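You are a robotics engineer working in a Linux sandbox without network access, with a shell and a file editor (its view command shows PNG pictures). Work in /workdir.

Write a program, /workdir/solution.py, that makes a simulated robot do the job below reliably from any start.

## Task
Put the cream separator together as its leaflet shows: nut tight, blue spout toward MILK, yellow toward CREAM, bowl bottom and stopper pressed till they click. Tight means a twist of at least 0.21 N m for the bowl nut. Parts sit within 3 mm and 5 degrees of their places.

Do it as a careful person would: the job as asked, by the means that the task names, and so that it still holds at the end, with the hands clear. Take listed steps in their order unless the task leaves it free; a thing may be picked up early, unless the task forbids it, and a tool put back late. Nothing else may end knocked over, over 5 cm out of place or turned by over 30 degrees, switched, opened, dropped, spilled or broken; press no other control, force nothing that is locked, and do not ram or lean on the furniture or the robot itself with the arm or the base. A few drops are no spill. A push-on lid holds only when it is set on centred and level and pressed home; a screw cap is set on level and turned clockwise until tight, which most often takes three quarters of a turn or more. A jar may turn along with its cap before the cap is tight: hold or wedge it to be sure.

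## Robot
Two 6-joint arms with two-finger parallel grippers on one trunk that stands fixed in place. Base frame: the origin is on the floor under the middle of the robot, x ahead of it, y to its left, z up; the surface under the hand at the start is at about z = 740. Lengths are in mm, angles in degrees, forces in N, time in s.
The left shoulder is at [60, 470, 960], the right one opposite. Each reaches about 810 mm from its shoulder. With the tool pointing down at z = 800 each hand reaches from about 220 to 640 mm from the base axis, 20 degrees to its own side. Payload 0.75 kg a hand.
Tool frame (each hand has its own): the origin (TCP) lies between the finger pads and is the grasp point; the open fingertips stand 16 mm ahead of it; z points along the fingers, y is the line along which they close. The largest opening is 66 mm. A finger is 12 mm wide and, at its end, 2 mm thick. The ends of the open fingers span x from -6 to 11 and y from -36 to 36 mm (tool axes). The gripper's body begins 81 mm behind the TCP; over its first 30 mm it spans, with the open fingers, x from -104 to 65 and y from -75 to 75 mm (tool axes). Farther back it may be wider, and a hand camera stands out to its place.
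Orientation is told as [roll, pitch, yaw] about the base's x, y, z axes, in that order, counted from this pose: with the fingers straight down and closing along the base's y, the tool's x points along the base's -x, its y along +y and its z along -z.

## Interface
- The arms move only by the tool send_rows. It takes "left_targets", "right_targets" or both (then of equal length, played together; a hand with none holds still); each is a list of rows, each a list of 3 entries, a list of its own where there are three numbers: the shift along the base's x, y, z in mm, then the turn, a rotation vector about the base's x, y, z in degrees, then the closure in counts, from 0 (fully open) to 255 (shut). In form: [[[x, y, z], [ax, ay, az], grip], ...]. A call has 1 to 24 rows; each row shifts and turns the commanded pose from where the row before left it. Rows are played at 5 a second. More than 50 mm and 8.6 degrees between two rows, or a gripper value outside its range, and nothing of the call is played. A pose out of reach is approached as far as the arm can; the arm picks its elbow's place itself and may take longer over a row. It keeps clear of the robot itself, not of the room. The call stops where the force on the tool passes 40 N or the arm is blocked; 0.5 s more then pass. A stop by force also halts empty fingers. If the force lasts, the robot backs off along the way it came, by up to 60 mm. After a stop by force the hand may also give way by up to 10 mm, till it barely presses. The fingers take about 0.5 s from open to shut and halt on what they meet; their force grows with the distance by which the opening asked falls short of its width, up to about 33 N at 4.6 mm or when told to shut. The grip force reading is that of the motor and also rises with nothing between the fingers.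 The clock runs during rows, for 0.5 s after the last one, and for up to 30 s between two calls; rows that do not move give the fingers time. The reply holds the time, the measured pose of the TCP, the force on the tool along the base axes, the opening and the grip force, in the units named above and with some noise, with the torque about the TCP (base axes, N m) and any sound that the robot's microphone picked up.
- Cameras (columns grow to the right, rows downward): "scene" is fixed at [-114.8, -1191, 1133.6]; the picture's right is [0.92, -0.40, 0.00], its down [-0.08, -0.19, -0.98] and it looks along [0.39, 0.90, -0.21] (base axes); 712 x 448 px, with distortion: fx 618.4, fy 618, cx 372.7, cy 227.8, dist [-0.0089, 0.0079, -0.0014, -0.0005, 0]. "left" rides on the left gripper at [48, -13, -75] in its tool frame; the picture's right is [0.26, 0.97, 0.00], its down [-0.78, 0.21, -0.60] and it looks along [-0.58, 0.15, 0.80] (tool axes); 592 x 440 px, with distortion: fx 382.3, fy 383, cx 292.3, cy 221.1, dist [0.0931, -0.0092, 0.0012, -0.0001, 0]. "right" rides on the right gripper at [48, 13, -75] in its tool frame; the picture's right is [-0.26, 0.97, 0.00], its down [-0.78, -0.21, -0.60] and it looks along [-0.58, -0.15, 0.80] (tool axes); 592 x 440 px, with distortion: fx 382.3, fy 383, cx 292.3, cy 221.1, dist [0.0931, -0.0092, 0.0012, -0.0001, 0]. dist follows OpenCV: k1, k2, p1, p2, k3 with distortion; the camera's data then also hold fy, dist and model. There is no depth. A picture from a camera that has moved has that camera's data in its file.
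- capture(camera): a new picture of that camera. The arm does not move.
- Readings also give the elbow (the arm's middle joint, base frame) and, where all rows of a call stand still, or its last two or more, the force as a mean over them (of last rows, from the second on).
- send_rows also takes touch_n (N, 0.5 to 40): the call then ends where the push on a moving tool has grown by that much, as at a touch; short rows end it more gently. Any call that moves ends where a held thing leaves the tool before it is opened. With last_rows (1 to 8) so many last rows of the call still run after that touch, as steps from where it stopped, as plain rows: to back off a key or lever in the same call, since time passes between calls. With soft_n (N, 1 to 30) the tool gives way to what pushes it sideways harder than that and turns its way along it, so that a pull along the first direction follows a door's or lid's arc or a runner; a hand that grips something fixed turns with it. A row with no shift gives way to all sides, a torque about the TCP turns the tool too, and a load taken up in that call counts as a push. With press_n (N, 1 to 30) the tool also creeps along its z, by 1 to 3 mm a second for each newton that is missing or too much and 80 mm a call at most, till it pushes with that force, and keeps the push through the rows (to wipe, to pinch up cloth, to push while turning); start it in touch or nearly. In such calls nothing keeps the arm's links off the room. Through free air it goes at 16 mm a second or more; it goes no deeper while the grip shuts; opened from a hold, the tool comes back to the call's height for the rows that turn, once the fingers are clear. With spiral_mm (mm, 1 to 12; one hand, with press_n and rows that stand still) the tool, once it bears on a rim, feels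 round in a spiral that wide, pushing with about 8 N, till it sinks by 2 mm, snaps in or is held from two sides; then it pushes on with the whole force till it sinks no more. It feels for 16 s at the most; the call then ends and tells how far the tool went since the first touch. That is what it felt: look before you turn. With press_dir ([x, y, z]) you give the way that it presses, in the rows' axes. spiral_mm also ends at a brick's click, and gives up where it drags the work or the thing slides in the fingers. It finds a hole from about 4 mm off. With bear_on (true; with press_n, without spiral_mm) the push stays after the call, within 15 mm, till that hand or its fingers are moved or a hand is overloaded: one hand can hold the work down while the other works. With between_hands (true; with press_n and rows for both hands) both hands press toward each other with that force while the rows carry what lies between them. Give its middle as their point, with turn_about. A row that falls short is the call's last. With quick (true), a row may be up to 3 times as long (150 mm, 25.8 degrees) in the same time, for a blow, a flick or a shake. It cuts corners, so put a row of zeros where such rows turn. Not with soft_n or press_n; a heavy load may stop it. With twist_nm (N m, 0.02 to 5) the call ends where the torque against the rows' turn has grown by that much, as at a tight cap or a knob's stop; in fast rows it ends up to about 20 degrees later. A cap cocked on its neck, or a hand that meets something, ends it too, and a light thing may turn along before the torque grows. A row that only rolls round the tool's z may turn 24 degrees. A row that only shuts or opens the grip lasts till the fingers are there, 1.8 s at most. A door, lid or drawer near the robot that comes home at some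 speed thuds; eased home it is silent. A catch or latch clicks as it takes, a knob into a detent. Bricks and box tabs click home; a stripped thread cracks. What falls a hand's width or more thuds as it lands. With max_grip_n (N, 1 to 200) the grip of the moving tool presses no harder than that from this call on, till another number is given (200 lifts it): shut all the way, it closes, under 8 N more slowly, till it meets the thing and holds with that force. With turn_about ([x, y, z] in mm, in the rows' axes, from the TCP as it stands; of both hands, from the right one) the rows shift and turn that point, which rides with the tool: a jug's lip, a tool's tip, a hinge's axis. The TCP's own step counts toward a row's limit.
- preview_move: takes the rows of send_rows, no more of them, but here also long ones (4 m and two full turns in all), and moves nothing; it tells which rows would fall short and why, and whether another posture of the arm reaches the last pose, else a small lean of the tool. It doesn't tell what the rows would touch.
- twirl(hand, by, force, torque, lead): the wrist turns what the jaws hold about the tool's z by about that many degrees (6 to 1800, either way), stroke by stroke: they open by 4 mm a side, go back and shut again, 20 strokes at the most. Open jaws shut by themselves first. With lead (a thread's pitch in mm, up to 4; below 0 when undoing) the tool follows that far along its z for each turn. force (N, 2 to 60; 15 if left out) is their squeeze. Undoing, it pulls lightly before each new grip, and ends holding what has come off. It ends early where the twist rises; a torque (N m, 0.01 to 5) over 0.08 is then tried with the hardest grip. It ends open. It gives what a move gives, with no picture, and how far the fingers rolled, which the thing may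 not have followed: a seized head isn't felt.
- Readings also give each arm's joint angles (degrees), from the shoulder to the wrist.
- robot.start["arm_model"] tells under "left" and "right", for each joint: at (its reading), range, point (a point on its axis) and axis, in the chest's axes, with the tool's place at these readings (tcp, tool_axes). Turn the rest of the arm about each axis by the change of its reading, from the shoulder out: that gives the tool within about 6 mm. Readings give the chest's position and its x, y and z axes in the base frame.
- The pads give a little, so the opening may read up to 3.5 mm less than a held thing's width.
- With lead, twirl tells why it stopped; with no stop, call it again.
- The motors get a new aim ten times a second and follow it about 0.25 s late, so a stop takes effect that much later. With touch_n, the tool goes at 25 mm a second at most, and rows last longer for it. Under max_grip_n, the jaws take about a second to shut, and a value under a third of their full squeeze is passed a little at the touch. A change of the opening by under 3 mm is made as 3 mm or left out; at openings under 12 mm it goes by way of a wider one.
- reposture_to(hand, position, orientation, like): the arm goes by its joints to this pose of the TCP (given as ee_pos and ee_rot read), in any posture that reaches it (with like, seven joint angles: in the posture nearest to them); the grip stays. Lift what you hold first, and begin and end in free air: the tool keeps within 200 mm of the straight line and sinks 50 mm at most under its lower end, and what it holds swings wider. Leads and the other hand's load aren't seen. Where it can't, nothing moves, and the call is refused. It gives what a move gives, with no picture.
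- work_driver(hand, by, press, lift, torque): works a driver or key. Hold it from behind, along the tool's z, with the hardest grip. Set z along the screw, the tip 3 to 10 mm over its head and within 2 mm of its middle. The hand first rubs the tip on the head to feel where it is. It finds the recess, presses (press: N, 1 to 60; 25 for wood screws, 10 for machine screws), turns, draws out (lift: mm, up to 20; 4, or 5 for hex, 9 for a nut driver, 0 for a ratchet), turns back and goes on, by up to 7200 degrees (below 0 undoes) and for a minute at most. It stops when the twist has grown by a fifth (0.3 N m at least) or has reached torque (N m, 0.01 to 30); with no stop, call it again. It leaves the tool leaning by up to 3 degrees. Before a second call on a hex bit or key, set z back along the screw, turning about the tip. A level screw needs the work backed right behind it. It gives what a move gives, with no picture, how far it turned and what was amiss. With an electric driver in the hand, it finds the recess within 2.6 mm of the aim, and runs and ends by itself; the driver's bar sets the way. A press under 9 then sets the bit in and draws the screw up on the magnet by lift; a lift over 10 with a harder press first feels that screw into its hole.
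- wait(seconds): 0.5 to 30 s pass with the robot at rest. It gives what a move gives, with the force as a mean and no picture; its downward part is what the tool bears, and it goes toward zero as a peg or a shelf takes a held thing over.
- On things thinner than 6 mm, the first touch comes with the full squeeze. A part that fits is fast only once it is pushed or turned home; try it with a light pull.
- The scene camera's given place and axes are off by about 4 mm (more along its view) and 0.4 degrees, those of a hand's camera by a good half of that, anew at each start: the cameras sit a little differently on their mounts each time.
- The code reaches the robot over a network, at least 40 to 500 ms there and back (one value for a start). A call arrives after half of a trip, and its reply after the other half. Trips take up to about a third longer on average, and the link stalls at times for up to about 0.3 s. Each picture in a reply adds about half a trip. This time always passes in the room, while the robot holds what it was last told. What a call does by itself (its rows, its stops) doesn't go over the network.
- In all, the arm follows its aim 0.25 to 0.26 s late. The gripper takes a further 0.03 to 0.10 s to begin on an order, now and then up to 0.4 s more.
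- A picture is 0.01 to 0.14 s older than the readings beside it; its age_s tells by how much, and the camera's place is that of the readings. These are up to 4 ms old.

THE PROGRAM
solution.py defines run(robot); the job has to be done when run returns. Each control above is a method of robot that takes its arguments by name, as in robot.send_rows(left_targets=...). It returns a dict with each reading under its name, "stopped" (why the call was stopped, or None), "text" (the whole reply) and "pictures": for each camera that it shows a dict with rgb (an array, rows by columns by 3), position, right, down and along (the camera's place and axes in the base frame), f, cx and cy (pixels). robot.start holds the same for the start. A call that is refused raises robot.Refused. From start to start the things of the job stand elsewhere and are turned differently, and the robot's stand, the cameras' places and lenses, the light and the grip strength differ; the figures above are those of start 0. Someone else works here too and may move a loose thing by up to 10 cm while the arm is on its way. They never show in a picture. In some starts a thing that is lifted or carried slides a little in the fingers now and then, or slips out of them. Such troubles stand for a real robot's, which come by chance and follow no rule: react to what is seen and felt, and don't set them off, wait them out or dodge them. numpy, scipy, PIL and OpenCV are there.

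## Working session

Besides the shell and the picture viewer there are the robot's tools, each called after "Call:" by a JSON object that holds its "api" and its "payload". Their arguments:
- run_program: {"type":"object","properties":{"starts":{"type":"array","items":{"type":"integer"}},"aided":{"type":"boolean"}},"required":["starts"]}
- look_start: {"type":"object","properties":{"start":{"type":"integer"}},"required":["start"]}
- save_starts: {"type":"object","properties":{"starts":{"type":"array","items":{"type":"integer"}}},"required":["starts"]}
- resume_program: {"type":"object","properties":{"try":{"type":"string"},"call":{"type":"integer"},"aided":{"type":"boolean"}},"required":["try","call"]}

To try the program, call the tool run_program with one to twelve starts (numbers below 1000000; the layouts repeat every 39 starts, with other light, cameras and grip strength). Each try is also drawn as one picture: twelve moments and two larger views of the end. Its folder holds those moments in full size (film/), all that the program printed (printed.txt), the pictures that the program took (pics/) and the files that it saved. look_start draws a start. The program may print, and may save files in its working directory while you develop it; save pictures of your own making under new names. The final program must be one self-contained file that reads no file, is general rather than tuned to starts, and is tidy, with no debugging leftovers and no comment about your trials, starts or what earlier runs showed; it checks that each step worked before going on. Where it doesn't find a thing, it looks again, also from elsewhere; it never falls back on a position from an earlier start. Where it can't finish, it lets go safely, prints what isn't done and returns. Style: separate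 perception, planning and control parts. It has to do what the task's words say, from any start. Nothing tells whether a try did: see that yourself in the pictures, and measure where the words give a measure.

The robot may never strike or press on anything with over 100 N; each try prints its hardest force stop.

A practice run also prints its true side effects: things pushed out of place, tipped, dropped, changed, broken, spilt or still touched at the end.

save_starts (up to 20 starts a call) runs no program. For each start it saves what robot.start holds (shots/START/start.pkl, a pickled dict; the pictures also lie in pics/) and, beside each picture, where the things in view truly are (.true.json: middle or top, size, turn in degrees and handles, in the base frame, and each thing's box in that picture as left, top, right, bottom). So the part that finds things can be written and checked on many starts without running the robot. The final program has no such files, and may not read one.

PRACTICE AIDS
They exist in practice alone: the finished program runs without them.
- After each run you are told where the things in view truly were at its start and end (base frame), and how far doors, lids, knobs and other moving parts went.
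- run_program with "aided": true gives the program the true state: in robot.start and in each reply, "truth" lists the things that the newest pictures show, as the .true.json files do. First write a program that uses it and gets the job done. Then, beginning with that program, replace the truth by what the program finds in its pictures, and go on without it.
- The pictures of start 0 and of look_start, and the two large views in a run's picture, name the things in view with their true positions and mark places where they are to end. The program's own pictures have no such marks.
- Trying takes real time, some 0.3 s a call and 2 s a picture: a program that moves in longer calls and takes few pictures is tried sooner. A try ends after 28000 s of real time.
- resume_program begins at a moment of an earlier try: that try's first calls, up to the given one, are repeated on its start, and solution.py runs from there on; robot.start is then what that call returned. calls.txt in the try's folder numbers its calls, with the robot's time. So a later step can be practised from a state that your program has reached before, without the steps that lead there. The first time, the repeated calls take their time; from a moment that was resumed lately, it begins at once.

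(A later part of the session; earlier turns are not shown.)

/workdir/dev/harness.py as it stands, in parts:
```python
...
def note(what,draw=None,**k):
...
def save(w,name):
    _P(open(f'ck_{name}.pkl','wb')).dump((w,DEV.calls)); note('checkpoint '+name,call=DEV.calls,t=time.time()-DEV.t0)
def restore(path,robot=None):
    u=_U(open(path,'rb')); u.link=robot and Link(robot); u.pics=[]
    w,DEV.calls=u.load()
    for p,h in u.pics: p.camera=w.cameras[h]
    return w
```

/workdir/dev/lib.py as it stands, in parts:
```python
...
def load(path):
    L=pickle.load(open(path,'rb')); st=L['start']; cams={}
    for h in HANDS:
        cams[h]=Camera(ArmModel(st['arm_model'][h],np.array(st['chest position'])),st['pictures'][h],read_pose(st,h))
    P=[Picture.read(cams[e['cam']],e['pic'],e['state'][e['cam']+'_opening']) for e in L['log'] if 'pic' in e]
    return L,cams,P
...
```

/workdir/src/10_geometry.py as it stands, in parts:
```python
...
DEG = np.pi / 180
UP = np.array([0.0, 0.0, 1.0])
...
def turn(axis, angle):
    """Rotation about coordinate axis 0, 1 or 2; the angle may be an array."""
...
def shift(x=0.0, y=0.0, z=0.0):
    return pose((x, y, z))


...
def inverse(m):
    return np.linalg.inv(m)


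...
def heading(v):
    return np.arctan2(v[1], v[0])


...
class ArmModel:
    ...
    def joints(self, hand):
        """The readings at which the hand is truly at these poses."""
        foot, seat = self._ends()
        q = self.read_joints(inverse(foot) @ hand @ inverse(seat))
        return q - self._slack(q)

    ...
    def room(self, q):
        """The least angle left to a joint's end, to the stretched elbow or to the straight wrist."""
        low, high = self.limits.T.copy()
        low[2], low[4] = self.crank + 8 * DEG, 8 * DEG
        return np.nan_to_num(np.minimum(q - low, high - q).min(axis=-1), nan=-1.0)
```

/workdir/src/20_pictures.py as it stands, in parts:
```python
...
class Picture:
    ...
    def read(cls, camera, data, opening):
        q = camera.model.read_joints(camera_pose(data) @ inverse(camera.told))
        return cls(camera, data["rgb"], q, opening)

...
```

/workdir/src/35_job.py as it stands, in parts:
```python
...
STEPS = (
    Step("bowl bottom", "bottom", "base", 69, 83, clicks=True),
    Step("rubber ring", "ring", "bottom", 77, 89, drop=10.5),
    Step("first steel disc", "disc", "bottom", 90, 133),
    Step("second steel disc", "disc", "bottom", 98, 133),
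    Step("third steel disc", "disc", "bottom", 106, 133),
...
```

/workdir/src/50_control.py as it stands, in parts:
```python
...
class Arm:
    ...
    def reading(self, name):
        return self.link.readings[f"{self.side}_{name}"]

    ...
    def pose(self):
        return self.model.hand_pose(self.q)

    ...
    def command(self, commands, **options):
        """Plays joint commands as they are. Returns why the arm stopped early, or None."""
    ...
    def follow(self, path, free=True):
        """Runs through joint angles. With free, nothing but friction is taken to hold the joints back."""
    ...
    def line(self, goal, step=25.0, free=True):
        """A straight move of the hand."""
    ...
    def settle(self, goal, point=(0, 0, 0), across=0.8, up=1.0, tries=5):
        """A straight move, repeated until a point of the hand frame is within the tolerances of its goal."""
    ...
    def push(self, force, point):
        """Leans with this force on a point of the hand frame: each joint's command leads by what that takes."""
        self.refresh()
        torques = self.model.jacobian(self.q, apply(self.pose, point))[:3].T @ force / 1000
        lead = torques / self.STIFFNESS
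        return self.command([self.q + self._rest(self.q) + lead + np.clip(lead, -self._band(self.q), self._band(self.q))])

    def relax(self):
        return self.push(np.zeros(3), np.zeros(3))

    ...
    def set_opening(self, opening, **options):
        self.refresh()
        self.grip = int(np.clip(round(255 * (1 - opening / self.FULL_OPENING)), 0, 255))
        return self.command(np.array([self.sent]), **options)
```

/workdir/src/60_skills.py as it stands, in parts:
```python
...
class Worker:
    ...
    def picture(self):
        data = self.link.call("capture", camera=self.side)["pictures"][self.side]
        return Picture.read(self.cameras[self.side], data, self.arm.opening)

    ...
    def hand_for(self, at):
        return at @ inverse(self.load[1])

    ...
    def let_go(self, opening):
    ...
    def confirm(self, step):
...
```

```bash
cd /workdir; cat src/50_control.py src/60_skills.py
```

```text
# ======================================================================================
# Control: one arm
# ======================================================================================

class Link:
    """The line to the robot; keeps the newest readings."""

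    def __init__(self, robot):
        self.robot = robot
        self.readings = robot.start
        self.heard = []

    def call(self, control, **arguments):
        try:
            reply = getattr(self.robot, control)(**arguments)
        except self.robot.Refused as refusal:
            raise Trouble(f"the robot refused {control}: {refusal}") from refusal
        if "time_s" in reply:
            self.readings = reply
        if reply.get("heard"):
            self.heard.append(str(reply["heard"]))
        return reply


class Arm:
    """Moves one hand to true poses.

    A joint sags under the arm's weight, and it only starts once its command leads it by its friction band. The
    arm keeps count of each joint's command, adds sag and band to it, and learns from where the joints come to rest.
    """

    SAG = np.array([0.73, 0.4, 0.2]) * DEG
    BAND = np.array([0.11, 0.2, 0.45, 0.18, 0.24, 0.12]) * DEG
    STICKING = np.array([0.1, 0.15, 0.13, 0.15, 0.15, 0.15]) * DEG
    STILL = np.array([0.025, 0.03, 0.04, 0.07, 0.06, 0.15]) * DEG
    STIFFNESS = np.array([60.0, 350, 260, 80, 75, 20])
    FULL_OPENING = 66.0

    def __init__(self, link, side):
        start = link.robot.start
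        self.link, self.side = link, side
        self.model = ArmModel(start["arm_model"][side], np.array(start["chest position"]))
        self.grip = 0
        self.q = self._read_joints()
        self.bias = np.zeros(6)
        self.trust = np.zeros(6)
        self.sent = self.q + self._rest(self.q)

    def reading(self, name):
        return self.link.readings[f"{self.side}_{name}"]

    def read_pose(self):
        rotation = Rotation.from_euler("xyz", self.reading("ee_rot"), degrees=True).as_matrix()
        return pose(self.reading("ee_pos"), rotation) @ pointing_down()

    def _read_joints(self):
        return self.model.read_joints(self.read_pose())

    @property
    def pose(self):
        return self.model.hand_pose(self.q)

    @property
    def opening(self):
        return self.reading("opening")

    @property
    def force(self):
        return np.array(self.reading("ft_force"))

    def refresh(self):
        self.q = self._read_joints()

    def _rest(self, q):
        """The command's lead that just holds the joints where they are."""
        lead = self.bias.copy()
        lead[self.model.SAGGING] -= self.SAG * self.model.loads(q)
        return lead

    def _band(self, q):
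        return self.BAND + np.eye(6)[1] * 0.5 * DEG * abs(self.model.loads(q)[0])

    @property
    def slack(self):
        """The part of the command's lead that friction and contacts take up."""
        return wrap(self.sent - self.q - self._rest(self.q))

    def _rows(self, commands):
        """Rows that take the command from where it stands through these joint angles."""
        tools = self.model.read_pose(np.vstack([self.sent, commands]))
        rows = []
        for before, after in zip(tools, tools[1:]):
            step = difference(after, before) / [1, 1, 1, DEG, DEG, DEG]
            count = int(max(np.linalg.norm(step[:3]) / 48, np.linalg.norm(step[3:]) / 8.3)) + 1
            rows += [[(step[:3] / count).tolist(), (step[3:] / count).tolist(), self.grip]] * count
        return rows

    def command(self, commands, **options):
        """Plays joint commands as they are. Returns why the arm stopped early, or None."""
        rows, stop = self._rows(commands), None
        for first in range(0, len(rows), 24):
            reply = self.link.call("send_rows", **{self.side + "_targets": rows[first:first + 24]}, **options)
            stop = reply["stopped"] or next((str(reply[key]) for key in reply if "out of reach" in key), None)
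            if stop:
                self.lose_count()
                return stop
        self.refresh()
        self.sent = commands[-1]
        return None

    def lose_count(self):
        """After a stop, or a move that the robot made by itself, the command's place is not known."""
        self.refresh()
        self.bias, self.trust = np.zeros(6), np.zeros(6)
        self.sent = self.q + self._rest(self.q)

    def follow(self, path, free=True):
        """Runs through joint angles. With free, nothing but friction is taken to hold the joints back."""
        self.refresh()
        slack, mark = self.slack, self.q.copy()
        way, since, commands = np.zeros(6), self.q.copy(), []
        for q in path:
            moves = np.abs(q - mark) > self.STILL
            new_way = np.where(moves, np.sign(q - mark), way)
            since = np.where(new_way != way, mark, since)
            way, mark = new_way, np.where(moves, q, mark)
            band, long = self._band(mark), np.clip(np.abs(mark - since) / (3 * DEG), 0, 1)
            pushing = way * np.clip(way * slack, band * (0.8 + 0.2 * long), band + self.STICKING * (1 - long))
            slack = np.where(moves, pushing, slack)
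            commands.append(mark + self._rest(mark) + slack)
        stop = self.command(np.array(commands))
        if free and not stop:
            sliding = way * (self.q - since) > 0.25 * DEG
            self.trust = np.where(sliding, np.minimum(self.trust + 1, 3), self.trust)
            self.bias += sliding * (self.slack - way * self._band(self.q)) / np.maximum(self.trust, 1)
        return stop

    @staticmethod
    def _shares(count):
        """Shares of a way in even steps that shorten at the end."""
        steps = np.r_[np.ones(count - 1), 0.65, 0.35] if count > 1 else np.ones(1)
        return np.cumsum(steps) / steps.sum()

    def line(self, goal, step=25.0, free=True):
        """A straight move of the hand."""
        self.refresh()
        start = self.pose
        way = difference(goal, start)
        count = int(max(np.linalg.norm(way[:3]) / step, np.linalg.norm(way[3:]) / (5 * DEG))) + 1
        path = self.model.joints(np.array([nudged(start, way * s) for s in self._shares(count)]))
        if np.isnan(path).any():
            raise Trouble(f"the {self.side} arm can't reach along that line")
        return self.follow(path, free)

    def settle(self, goal, point=(0, 0, 0), across=0.8, up=1.0, tries=5):
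        """A straight move, repeated until a point of the hand frame is within the tolerances of its goal."""
        point = np.asarray(point, float)
        for done in range(tries):
            stop = self.line(goal)
            miss = (apply(self.pose, point) - apply(goal, point)) / (1 + 0.15 * done)
            if stop or (np.hypot(*miss[:2]) < across and abs(miss[2]) < up):
                return stop

    def push(self, force, point):
        """Leans with this force on a point of the hand frame: each joint's command leads by what that takes."""
        self.refresh()
        torques = self.model.jacobian(self.q, apply(self.pose, point))[:3].T @ force / 1000
        lead = torques / self.STIFFNESS
        return self.command([self.q + self._rest(self.q) + lead + np.clip(lead, -self._band(self.q), self._band(self.q))])

    def relax(self):
        return self.push(np.zeros(3), np.zeros(3))

    def swing(self, postures):
        """A move through postures, straight in joint space from each to the next."""
        self.refresh()
        path, last = [], self.q
        for q in postures:
            way = difference(self.model.read_pose(q), self.model.read_pose(last))
            count = int(max(np.linalg.norm(way[:3]) / 32, np.linalg.norm(way[3:]) / (6.5 * DEG),
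                            np.abs(q - last).max() / (7 * DEG))) + 1
            path += [last + (q - last) * s for s in self._shares(count)]
            last = q
        return self.follow(path)

    def set_opening(self, opening, **options):
        self.refresh()
        self.grip = int(np.clip(round(255 * (1 - opening / self.FULL_OPENING)), 0, 255))
        return self.command(np.array([self.sent]), **options)


# ======================================================================================
# Control: looking, fetching and fitting
# ======================================================================================

class Worker:
    """Both arms with their cameras, and what they know of the table."""

    SURVEY = {"right": ((330, -520), (570, -500), (570, -290), (330, -310), (330, -100), (570, -90)),
              "left": ((330, 260), (600, 300), (540, 170), (570, 0), (330, 50))}

    def __init__(self, robot):
        self.link = Link(robot)
        self.arms = {side: Arm(self.link, side) for side in HANDS}
        self.cameras = {side: Camera(arm.model, robot.start["pictures"][side], arm.read_pose())
                        for side, arm in self.arms.items()}
        self.scene = Scene(list(self.cameras.values()))
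        self.side = "right"
        self.load = None
        self.milk = None

    @property
    def arm(self):
        return self.arms[self.side]

    @property
    def planner(self):
        return Planner(self.cameras, self.scene.things + self.scene.fixtures)

    @property
    def base(self):
        return self.scene.all_of("base")[0]

    # ---------------------------------------------------------------- moving

    def travel(self, q):
        arm = self.arm
        arm.refresh()
        stop = arm.swing(self.planner.route(self.side, arm.q, q, arm.opening, self.load))
        if stop:
            raise Trouble(f"the {self.side} arm was stopped on its way: {stop}")

    def park(self):
        model = self.arm.model
        outwards = 15 * DEG * np.sign(model.shoulder[1])
        self.travel(model.joints(pose(model.shoulder + [250, 250 * outwards, 10], pointing_down(outwards))))

    def use(self, side):
        """Takes the other arm out of the way first."""
        if side != self.side:
            self.park()
            self.side = side

    # ---------------------------------------------------------------- looking

    def picture(self):
        data = self.link.call("capture", camera=self.side)["pictures"][self.side]
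        return Picture.read(self.cameras[self.side], data, self.arm.opening)

    def held_thing(self, picture):
        kind, in_hand = self.load
        return Thing(kind, self.arm.model.hand_pose(picture.q) @ in_hand, None)

    def look(self):
        """A picture that refines the scene. Returns it, and the things that it shows to be gone."""
        picture = self.picture()
        gone = self.scene.check(picture, [self.held_thing(picture)] if self.load else [])
        self.scene.adjust()
        return picture, gone

    def go_see(self, point, distance, sides=HANDS, shun=(), side_on=UP):
        view = self.planner.view({side: self.arms[side].q for side in sides}, point, distance, shun, side_on)
        if view is None:
            return False
        self.use(view[0])
        self.travel(view[1])
        return True

    def survey(self):
        self.scene.fixtures = [Thing("leaflet", shift(600, y, TABLE), None) for y in (-430, 0, 430)]
        pictures = []
        self.side = "left"
        for side, spots in self.SURVEY.items():
            own = [self.picture() for spot in spots if self.go_see(np.r_[spot, TABLE], 310, [side])]
            self.cameras[side].find_mount(own)
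            pictures += own
        self.scene.survey(pictures)
        self.base.placed = True
        self.milk = milk_heading(self.base, pictures)
        self.scene.fixtures = [find_leaflet(self.base, pictures)]
        self.scene.fixtures += [Thing("rest", pose(ring.place * [1, 1, 0] + TABLE * UP), None)
                                for ring in self.scene.all_of("ring")]

    # ---------------------------------------------------------------- fetching

    def take(self, thing, carry):
        self.use(carry.side)
        arm = self.arm
        self.travel(arm.model.joints(thing.pose @ carry.pick @ shift(z=-APPROACH)))
        picture, gone = self.look()
        note("before grip", n=len(thing.sightings), s=thing.sightings[-1].support, share=thing.sightings[-1].share, fresh=thing.sightings[-1].q is picture.q, draw=(picture, [(thing.shape, thing.pose)]))
        if thing in gone:
            raise Trouble("it has moved")
        arm.set_opening(carry.grip.wide)
        goal = thing.pose @ carry.pick
        for back in (24, 12, 5):
            arm.line(goal @ shift(z=-back))
        arm.settle(goal, across=1.3)
        note("at grip", miss=difference(arm.pose, goal))
        arm.set_opening(0)
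        note("closed", miss=difference(arm.pose, goal), opening=arm.opening, width=carry.grip.width, f=arm.force)
        self.scene.remove(thing)
        self.load = thing.kind, inverse(arm.pose) @ thing.pose
        arm.line(shift(z=20) @ goal)
        self.inspect()

    def inspect(self):
        """Finds how the load lies in the hand."""
        picture = self.picture()
        held = self.held_thing(picture)
        seen = picture.fit(held.shape, held.pose, spread(3, 3, 4, 0.01), twist_grid(*[steps(3, 0.75)] * 3), edges=False)
        note("in hand", support=seen.support, share=seen.share, moved=axis_difference(seen.pose, held.pose),
             opening=self.arm.opening, draw=(picture, [(held.shape, seen.pose)]))
        self.load = held.kind, seen.in_hand
        return picture

    def hand_for(self, at):
        return at @ inverse(self.load[1])

    # ---------------------------------------------------------------- fitting

    def upright(self, step, hand):
        """The pose, at the table's height, in which the load stands on the step's axis with the hand about so."""
        mate = [thing for thing in self.scene.all_of(step.onto) if thing.placed][0]
        place = mate.place + np.clip(self.base.place - mate.place, -0.4, 0.4)
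        turned = seat_of(step, self.base, self.milk).pose if SHAPES[step.kind].blocks else aimed(hand @ self.load[1], UP)
        return pose(np.r_[place[:2], TABLE], turned)

    @property
    def height(self):
        return (self.arm.pose @ self.load[1])[2, 3] - TABLE

    def bring(self, step, goal, carry):
        arm, hand = self.arm, goal.pose @ carry.place
        top = goal.pose[2, 3] - TABLE + goal.above
        self.travel(arm.model.joints(self.hand_for(self.upright(step, hand) @ shift(z=top))))
        picture = self.inspect()
        self.scene.check(picture, [self.held_thing(picture)])
        self.scene.adjust()
        at = self.upright(step, hand)
        self.at = at
        foot = self.load[1][:3, 3]
        for z in sorted({top - 7, *np.arange(step.entry + 8, top - 15, 22)}, reverse=True):
            arm.line(self.hand_for(at @ shift(z=z)), step=12)
            note("down", z=z, miss=difference(arm.pose @ self.load[1], at @ shift(z=z)), f=arm.force)
        arm.settle(self.hand_for(at @ shift(z=step.entry + 2.5)), foot)
        note("entry", miss=difference(arm.pose @ self.load[1], at @ shift(z=step.entry + 2.5)), f=arm.force)

    def lower(self, to):
        arm, at = self.arm, self.at
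        count = int((self.height - to) / 9) + 1
        for z in np.linspace(self.height, to, count + 1)[1:]:
            arm.line(self.hand_for(at @ shift(z=z)), step=4, free=False)
            note("in", z=z, miss=difference(arm.pose @ self.load[1], at @ shift(z=z)), f=arm.force)
            if self.height > z + 3:
                break

    def lean(self, forces):
        arm = self.arm
        self.link.heard.clear()
        for force in forces:
            arm.push(-force * UP, self.load[1][:3, 3])
            note("push", F=force, at=difference(arm.pose @ self.load[1], self.at), f=arm.force, tq=arm.reading("wrist_torque"), qslack=arm.slack, q=arm.q)
            if self.link.heard or arm.force[2] > 32:
                break
        arm.relax()

    def let_go(self, opening):
        arm = self.arm
        kind, in_hand = self.load
        at = arm.pose @ in_hand
        arm.set_opening(opening)
        self.load = None
        hand = arm.pose
        for back in (8, 45):
            arm.line(hand @ shift(z=-back))
        arm.set_opening(66)
        return at

    def confirm(self, step):
        at = self.at @ shift(z=step.seat)
        thing = Thing(step.kind, at, spread(1, 1, 0.5))
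        thing.placed = True
        picture = self.picture()
        seen = picture.fit(thing.shape, at, spread(2, 3, 2, 2), twist_grid(*[steps(1.5, 0.75)] * 2, steps(6, 0.75)),
                           [other for other in self.scene.things if other.placed])
        note("placed", support=seen.support, share=seen.share, off=axis_difference(seen.pose, at), draw=(picture, [(thing.shape, seen.pose)]))
        self.scene.things.append(thing)
        self.scene.check(picture)
        self.scene.adjust()
```

```bash
cd /workdir; cat dev/harness.py dev/e8.py dev/lib.py dev/ns.py dev/build.sh dev/t10.py dev/t15.py dev/t16.py; ls runs; tail -30 runs/013_start2/notes.txt
```

```text
import pickle, time, os, traceback
np.set_printoptions(precision=2,suppress=True,linewidth=220)
class DEV: n=0; calls=0; link=None; log=[]; t0=time.time(); quiet=False
def dev_draw(p,items,s=1):
    im=cv2.resize(p.rgb.astype(np.uint8),None,fx=s,fy=s,interpolation=cv2.INTER_CUBIC)
    for shape,at in items:
        X,_,_=p.contour(shape,at,4,())
        for u,v in (p.pixels(apply(at,X))+.5)*s-.5: cv2.circle(im,(int(round(u)),int(round(v))),0,(0,255,255),-1)
    return im[::-1,::-1]
def note(what,draw=None,**k):
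    out=[]
    for a,v in k.items():
        if isinstance(v,np.ndarray) and v.shape==(6,) and not a.startswith('q'): v=v/[1,1,1,DEG,DEG,DEG]
        if isinstance(v,np.ndarray) and a.startswith('q'): v=v/DEG
        out.append(f'{a}={v:.2f}' if isinstance(v,(float,np.floating)) else f'{a}={v}')
    if draw:
        cv2.imwrite(f'n{DEV.calls:04d}_{what.replace(" ","_")}.jpg',dev_draw(*draw)[:,:,::-1])
    line=f'[{DEV.calls}] {what} '+' '.join(out)
    open('notes.txt','a').write(line+'\n')
_call=Link.call
def _logged(self,control,**a):
    r=_call(self,control,**a); DEV.calls+=1
    keep={k:v for k,v in r.items() if k not in('pictures','truth')}
    if control=='capture': keep['pic']=r['pictures'][a['camera']]; keep['state']={k:v for k,v in self.readings.items() if k not in('pictures','truth')}
    pickle.dump((DEV.calls,control,a,keep),open('calls.pkl','ab'))
    odd={k:v for k,v in r.items() if not k.startswith(('left_','right_','chest','right joints','left joints','stops so far','stopped in')) and k not in('text','time_s','pictures','truth') and v}
    if odd: note('reply',**{k.replace(' ','_'):v for k,v in odd.items()})
    return r
Link.call=_logged
class _P(pickle.Pickler):
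    def persistent_id(s,o):
        if isinstance(o,type) and globals().get(o.__name__) is o: return ('g',o.__name__)
        if isinstance(o,Shape):
            for k,v in SHAPES.items():
                if v is o: return ('s',k)
        if isinstance(o,Link): return ('l',)
        if isinstance(o,Picture): return ('p',o.camera.model.shoulder[1]>0,o.rgb.astype(np.uint8),o.q,o.opening)
class _U(pickle.Unpickler):
    def persistent_load(s,i):
        if i[0]=='p':
            p=Picture(None,*i[2:]); s.pics.append((p,'left' if i[1] else 'right')); return p
        return globals()[i[1]] if i[0]=='g' else SHAPES[i[1]] if i[0]=='s' else s.link
def save(w,name):
    _P(open(f'ck_{name}.pkl','wb')).dump((w,DEV.calls)); note('checkpoint '+name,call=DEV.calls,t=time.time()-DEV.t0)
def restore(path,robot=None):
    u=_U(open(path,'rb')); u.link=robot and Link(robot); u.pics=[]
    w,DEV.calls=u.load()
    for p,h in u.pics: p.camera=w.cameras[h]
    return w

def simple(w,step):
    note('==== '+step.name)
    goal=seat_of(step,w.base,w.milk)
    loose=[t for t in w.scene.all_of(step.kind) if not t.placed]
    if step.kind=='disc':
        loose.sort(key=lambda t:np.median([s.colour[2]/s.colour[0] for s in t.sightings if s.colour is not None]))
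        loose=loose[1:] or loose
    c,th=min([(c,t) for t in loose for c in [w.planner.carry(t,goal)] if c],key=lambda x:x[0].cost)
    note('plan',side=c.side,cost=c.cost,tilt=np.arccos(-c.place[2,2])/DEG)
    w.take(th,c); w.bring(step,goal,c); w.carry=c
    save(w,f'entry{STEPS.index(step)}')
    if step.kind=='nut': return
    w.lower(step.seat+step.drop-(0 if step.drop else 1))
    if not step.drop: w.lean((6,12,17,22,26,30) if step.clicks else (4,))
    w.let_go(c.grip.narrow); w.confirm(step); save(w,f'done{STEPS.index(step)}')
def run(robot):
    w=Worker(robot); w.survey()
    note('survey',missing=w.scene.missing(),milk=w.milk)
    w.go_see(w.base.place+25*UP,210,side_on=unit(np.array([-1,0,.9]))); p,_=w.look(); note('label',milk=milk_heading(w.base,[p]),draw=(p,[]))
    w.milk=np.pi/2
    save(w,'survey')
    for step in STEPS[:8]: simple(w,step)
import sys,glob,pickle,json,time
sys.path.insert(0,'/workdir/dev')
from sheet import sheet
from prof import NAMES, objects
for f in sorted(glob.glob('/workdir/src/*.py')):
    exec(compile(open(f).read(),f,'exec'))
np.set_printoptions(precision=2,suppress=True,linewidth=220)
def truth(s):
    T={}
    for f in glob.glob(f'/workdir/shots/{s%39}/pics/*.true.json'):
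        for t in json.load(open(f))['things']: T[(t['name'],tuple(t['centre']))]=t
    return list(T.values())
def read_pose(st,h):
    return pose(st[h+'_ee_pos'],Rotation.from_euler('xyz',st[h+'_ee_rot'],degrees=True).as_matrix())@pointing_down()
def load(path):
    L=pickle.load(open(path,'rb')); st=L['start']; cams={}
    for h in HANDS:
        cams[h]=Camera(ArmModel(st['arm_model'][h],np.array(st['chest position'])),st['pictures'][h],read_pose(st,h))
    P=[Picture.read(cams[e['cam']],e['pic'],e['state'][e['cam']+'_opening']) for e in L['log'] if 'pic' in e]
    return L,cams,P
def draw(p,items,s=1,mask=False):
    im=p.rgb.astype(np.uint8)
    if mask: im=im.copy(); im[p.usable==0,2]=120
    im=cv2.resize(im,None,fx=s,fy=s,interpolation=cv2.INTER_CUBIC)
    for it in items:
        shape,at=it[:2]; col=it[2] if len(it)>2 else (0,255,255)
        X,_,_=p.contour(shape,at,4,())
        for u,v in (p.pixels(apply(at,X))+.5)*s-.5: cv2.circle(im,(int(round(u)),int(round(v))),1 if s>2 else 0,col,-1)
    return im[::-1,::-1]
exec(compile(open('/workdir/dev/harness.py').read(),'harness','exec'))
def note(what,draw=None,**k): print(what,k)
def calls(run):
    f=open(glob.glob(f'/workdir/runs/{run}*')[0]+'/calls.pkl','rb'); out=[]
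    while True:
        try: out.append(pickle.load(f))
        except EOFError: return out
import sys,glob,cv2,os
from sheet import sheet
d=glob.glob(f'/workdir/runs/{sys.argv[1]}*')[0]; fs=[]
for a in sys.argv[2:]: fs+=sorted(glob.glob(f'{d}/n{int(a):04d}*.jpg')) if a.isdigit() else sorted(glob.glob(f'{d}/n*{a}*.jpg'))
n=len(fs); sheet([cv2.imread(f)[:,:,::-1] for f in fs],min(n,3 if n<10 else 4),'/workdir/pics/ns.png',[os.path.basename(f)[1:-4] for f in fs],1 if n<7 else .8 if n<10 else .65)
#!/bin/bash
# build.sh [dev run file]
cd /workdir
if [ -z "$1" ]; then cat src/*.py > solution.py; else cat src/*.py dev/harness.py $1 > solution.py; fi
python -m py_compile solution.py
from lib import *
from t2 import TN
FLIP=int(os.environ.get('FLIP',0))
def fake(s):
    st=pickle.load(open(f'shots/{s}/start.pkl','rb')); cams={}
    for h in HANDS: cams[h]=Camera(ArmModel(st['arm_model'][h],np.array(st['chest position'])),st['pictures'][h],read_pose(st,h))
    T=truth(s); things=[]; rng=np.random.default_rng(s)
    hold={0:(260,0),18:(260,-100)}.get(s) or [t['centre'][:2] for t in T if 'holder' in t['name']][0]
    base=Thing('base',pose([hold[0]+160,hold[1],740]),None); things+=[base,Thing('leaflet',pose(base.place+[195,0,0]),None)]
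    for t in T:
        if t['name'] in NAMES:
            n,c=objects([t])[0]; th=Thing(n,pose(c,turn(2,t['yaw']*DEG+np.pi*(n=='blue'))),None); th.brass='brass' in t['name']; things.append(th)
            if n=='ring': things.append(Thing('rest',pose(c-[0,0,9]),None))
        if t['name']=='can stopper':
            for k in range(50):
                at=pose(t['centre'])@turn(2,(t['yaw']+87*(-1)**(k+FLIP))*DEG)@turn(1,t['tilt']*DEG)@shift(z=-44)
                if all(o.shape.distance(apply(inverse(o.pose)@at,part_points('stopper'))).min()>0 for o in things): break
            things.append(Thing('stopper',at,None))
    return cams,things,base
if __name__=='__main__':
  for s in [int(a) for a in sys.argv[1:]] or range(39):
    cams,things,base=fake(s); out=[]; t0=time.time(); base.placed=True
    for step in STEPS:
        c=[t for t in things if t.kind==step.kind and not t.placed and getattr(t,'brass',False)==('brass' in step.name)]
        goal=seat_of(step,base,np.pi/2)
        if c:
            th=c[0]; pl=Planner(cams,things).carry(th,goal); things.remove(th)
            out.append(f"{step.kind[:3]}:"+(f"{pl.side[0].upper()}{np.arccos(-pl.place[2,2])/DEG:.0f}/{pl.cost:.1f}" if pl else '--'))
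        n=Thing(step.kind,goal.pose,None); n.placed=True; things.append(n)
    print(s,base.place[:2].astype(int),' '.join(out),f'{time.time()-t0:.0f}s')
from t10 import *
for s in [int(a) for a in sys.argv[1:]] or range(39):
    cams,things,base=fake(s); out=[]; t0=time.time(); base.placed=True
    area=cv2.convexHull(np.array([t.place[:2] for t in things if t.kind!='leaflet'],np.float32))
    for step in STEPS:
        c=[t for t in things if t.kind==step.kind and not t.placed and getattr(t,'brass',False)==('brass' in step.name)]
        goal=seat_of(step,base,np.pi/2)
        if c:
            th=c[0]; P=Planner(cams,things); pl=P.carry(th,goal)
            out.append(f"{step.kind[:3]}:"+(f"{pl.side[0].upper()}{np.arccos(-pl.place[2,2])/DEG:.0f}/{pl.cost:.1f}" if pl else '--'))
            if not pl or pl.cost>4:
                r=P.relay(th,goal,area,P)
                out[-1]+=f'>{r[0]:.1f}{r[2].side[0]}' if r else f'>XX({P.pick_cost(th):.0f})'
            things.remove(th)
        n=Thing(step.kind,goal.pose,None); n.placed=True; things.append(n)
    print(s,base.place[:2].astype(int),' '.join(out),f'{time.time()-t0:.0f}s',flush=True)
from t10 import *
for s in [int(a) for a in sys.argv[1:]] or range(39):
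    cams,things,base=fake(s); out=[]; t0=time.time(); base.placed=True
    small=[t for t in things if t.kind in('nut','float','stopper')]; rows={t:[] for t in small}
    for k,step in enumerate(STEPS):
        for t in small:
            if not t.placed and t in things and k in (0,1,2,6,7,8,9,10,11,12,13): rows[t].append(Planner(cams,things).pick_cost(t))
        c=[t for t in things if t.kind==step.kind and not t.placed and getattr(t,'brass',False)==('brass' in step.name)]
        if c: things.remove(c[0])
        n=Thing(step.kind,seat_of(step,base,np.pi/2).pose,None); n.placed=True; things.append(n)
    print(s,base.place[:2].astype(int),' | '.join(f"{t.kind[:3]} {(t.place-base.place)[:2].astype(int)} "+''.join('-' if not np.isfinite(c) else str(min(9,int(c))) for c in rows[t]) for t in small),flush=True)
002_start1
004_start0
005_start7
006_start7
007_start39
007_start40
007_start44
007_start47
007_start52
007_start55
007_start59
007_start63
008_start7
009_start7
010_start7
011_start12
011_start25
011_start33
011_start7
012_start12
012_start25
012_start33
013_start2
[185] placed support=0.63 share=0.65 off=[ 0.05  0.37 -0.14  0.2   0.15 -0.  ]
[185] checkpoint done5 call=185 t=296.72
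[185] ==== bowl hood 
[185] plan side=right cost=2.37 tilt=20.00
[188] before grip n=14 s=0.72 share=0.63 fresh=True
[193] at grip miss=[-0.21 -0.18 -0.12 -0.08 -0.09 -0.08]
[194] closed miss=[ 1.67  2.01  0.57  0.53 -0.61 -0.03] opening=35.80 width=36 f=[ 0.2 -1.   3.6]
[196] in hand support=0.69 share=0.55 moved=[ 2.51  2.    0.25  0.19 -0.94  0.01] opening=35.70
[198] in hand support=0.68 share=0.54 moved=[ 0.05 -0.01 -0.02 -0.02 -0.04  0.  ] opening=35.70
[199] down z=167.98 miss=[-0.73 -0.57  0.44  0.2   0.14 -0.09] f=[0.5 0.5 0. ]
[200] down z=142.00 miss=[-0.67 -1.55 -1.28 -0.05  0.18 -0.05] f=[1.  0.3 0.7]
[201] down z=120.00 miss=[ 0.57 -1.15 -1.21 -0.03 -0.35  0.12] f=[-0.3  0.3  0.1]
[202] down z=98.00 miss=[ 0.33 -0.48 -0.26 -0.21  0.02  0.12] f=[-0.1  0.3  0.1]
[204] entry miss=[ 0.68  0.41 -0.34  0.07 -0.13  0.18] f=[-2.6 -2.5 -1.4]
[204] checkpoint entry6 call=204 t=328.52
[205] in z=86.58 miss=[ 0.42 -0.6   0.78 -0.13 -0.17  0.33] f=[ 0.6 -0.4  1. ]
[206] in z=81.00 miss=[ 0.1   0.6   1.27  0.16 -0.19  0.12] f=[-2.8 -2.8  7.4]
[207] push F=4 at=[ 0.13  0.56 82.26  0.22 -0.13  0.15] f=[1.3 0.5 7.4] tq=[-0.12, -0.12, -0.09] qslack=[ 0.07  0.63  0.59 -0.21  0.42  0.18] q=[ 40.53  18.34 100.12   2.03  42.78  -2.59]
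[213] placed support=0.74 share=0.56 off=[ 0.32 -0.59  0.14 -0.01 -0.11  0.  ]
[213] checkpoint done6 call=213 t=345.21
[213] ==== bowl nut 
[213] plan side=right cost=1.14 tilt=10.00
[215] before grip n=10 s=0.59 share=1.00 fresh=True
[222] at grip miss=[-0.15 -0.01 -0.5   0.02 -0.05 -0.  ]
[223] closed miss=[-0.13  0.01 -0.09  0.04 -0.15 -0.  ] opening=31.00 width=31.60 f=[ 5.3  2.9 -0.4]
[225] in hand support=0.48 share=0.75 moved=[ 0.74 -0.08 -0.69 -0.85 -0.53  0.01] opening=31.00
[227] in hand support=0.47 share=0.75 moved=[-0.22 -0.34  0.49 -0.32 -0.13  0.  ] opening=31.00
[228] down z=167.98 miss=[-2.07  1.03 -0.13 -0.02  0.07  0.1 ] f=[0.4 0.1 0.8]
[229] entry miss=[-0.39 -0.41 -0.85 -0.1   0.15  0.11] f=[1.  1.2 1.8]
[229] checkpoint entry7 call=229 t=364.22
```

```bash
cd /workdir; python - <<'E'
import re
p='src/50_control.py'; s=open(p).read()
s=s.replace('def follow(self, path, free=True):','def follow(self, path, free=True, **options):').replace('stop = self.command(np.array(commands))','stop = self.command(np.array(commands), **options)')
open(p,'w').write(s)
E
cat > dev/e9.py <<'E'

def state(w,what,**k):
    arm=w.arm; at=arm.pose@w.load[1]
    note(what,at=np.r_[at[:3,3]-w.at[:3,3],np.cross(UP,at[:3,2])[:2],heading(arm.pose[:3,1])],f=arm.force,tq=arm.reading('wrist_torque'),qslack=arm.slack,op=arm.opening,**k)
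def shot(w,what):
    p=w.picture(); note(what,draw=(p,[])); return p
def run(robot):
    w=restore('/workdir/runs/013_start2/ck_entry7.pkl',robot); arm=w.arm
    state(w,'start'); shot(w,'a')
    for z in (161,159,157,155,153,151):
        arm.line(w.hand_for(w.at@shift(z=z)),step=4,free=False); state(w,'in',z=z)
        if w.height>z+2: break
    for F in (4,8):
        arm.push(-F*UP,w.load[1][:3,3]); state(w,'push',F=F)
    arm.relax(); shot(w,'b')
    at=w.at; z=w.height
    a=np.arange(-180,181,15)*DEG
    note('room',q=arm.model.room(arm.model.joints(at@shift(z=z)@turn(2,a)@inverse(w.load[1]))))
    cur=0
    for stroke in range(6):
        for k in range(9 if stroke else 5):
            z=w.height-.7
            path=arm.model.joints(at@shift(z=z)@turn(2,(cur-np.array([4,8,12]))*DEG)@inverse(w.load[1])); cur-=12
            stop=arm.follow(path,free=False,twist_nm=.3); state(w,'turn',stop=stop)
            if stop: break
        shot(w,'c')
        if stop: break
        arm.relax(); arm.set_opening(42); z=w.height
        arm.follow(arm.model.joints(at@shift(z=z)@turn(2,np.linspace(cur,48,16)*DEG)@inverse(w.load[1]))); cur=48
        arm.settle(at@shift(z=z)@turn(2,cur*DEG)@inverse(w.load[1]),w.load[1][:3,3]); state(w,'back')
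        shot(w,'d')
        arm.set_opening(0); state(w,'closed')
    arm.relax(); state(w,'relaxed')
    save(w,'nut')
    w.let_go(44); w.confirm(STEPS[7]); save(w,'done7')
E
dev/build.sh dev/e9.py; sed -n 225,232p runs/013_start2/calls.txt
```

```text
225 322.9 s capture
226 326.8 s send_rows
227 327.0 s capture
228 328.2 s send_rows
229 329.1 s send_rows
```

Call:
{"api": "resume_program", "payload": {"try": "013_start2", "call": 229}}

```text
start 2: the program ran to its end; ended at 465 s after 112 calls; force stops 0; side effects: none; picture: runs/014_start2/film.png
truly, at the start (base frame, mm): rubber ring middle [309.0, 154.0, 751.0], turned -93.0 degrees; steel disc middle [401.0, 23.0, 751.0], turned -96.0 degrees; steel disc middle [561.0, 125.0, 751.0], turned 25.0 degrees; steel disc middle [671.0, 224.0, 751.0], turned -92.0 degrees; brass top disc middle [452.0, 188.0, 751.0], turned -173.0 degrees; bowl hood middle [519.0, -19.0, 772.0], turned -90.0 degrees; blue milk spout middle [280.0, -347.0, 772.0], turned 97.0 degrees; yellow cream spout middle [421.0, -337.0, 766.0], turned -92.0 degrees; float chamber middle [425.0, -499.0, 759.0], turned -94.0 degrees; orange float middle [543.0, -414.0, 752.0], turned -50.0 degrees; milk can middle [693.0, -481.0, 779.0], turned -77.0 degrees; bowl bottom middle [302.0, -56.0, 786.0], turned -95.0 degrees; bowl nut middle [559.0, -161.0, 747.0], turned -56.0 degrees; can stopper middle [280.0, -215.0, 750.0], turned -123.0 degrees; ring rest middle [309.0, 154.0, 744.0], turned -93.0 degrees; stopper holder middle [260.0, -150.0, 751.0], turned -90.0 degrees
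truly, at the end (base frame, mm): rubber ring middle [420.0, -150.0, 820.0], turned -161.0 degrees; steel disc middle [421.0, -150.0, 841.0], turned -105.0 degrees; steel disc middle [420.0, -150.0, 857.0], turned 35.0 degrees; steel disc middle [420.0, -151.0, 849.0], turned -111.0 degrees; brass top disc middle [420.0, -150.0, 865.0], turned -111.0 degrees; bowl hood middle [420.0, -151.0, 855.0], turned -90.0 degrees; blue milk spout middle [280.0, -347.0, 772.0], turned 97.0 degrees; yellow cream spout middle [421.0, -337.0, 766.0], turned -92.0 degrees; float chamber middle [425.0, -499.0, 759.0], turned -94.0 degrees; orange float middle [543.0, -414.0, 752.0], turned -50.0 degrees; milk can middle [693.0, -481.0, 779.0], turned -77.0 degrees; bowl bottom middle [420.0, -150.0, 855.0], turned -114.0 degrees; bowl nut middle [420.0, -150.0, 902.0], turned 92.0 degrees; can stopper middle [280.0, -215.0, 750.0], turned -123.0 degrees; stopper holder middle [260.0, -150.0, 751.0], turned -90.0 degrees; separator leaflet middle [724.0, -150.0, 873.0], turned -90.0 degrees
```

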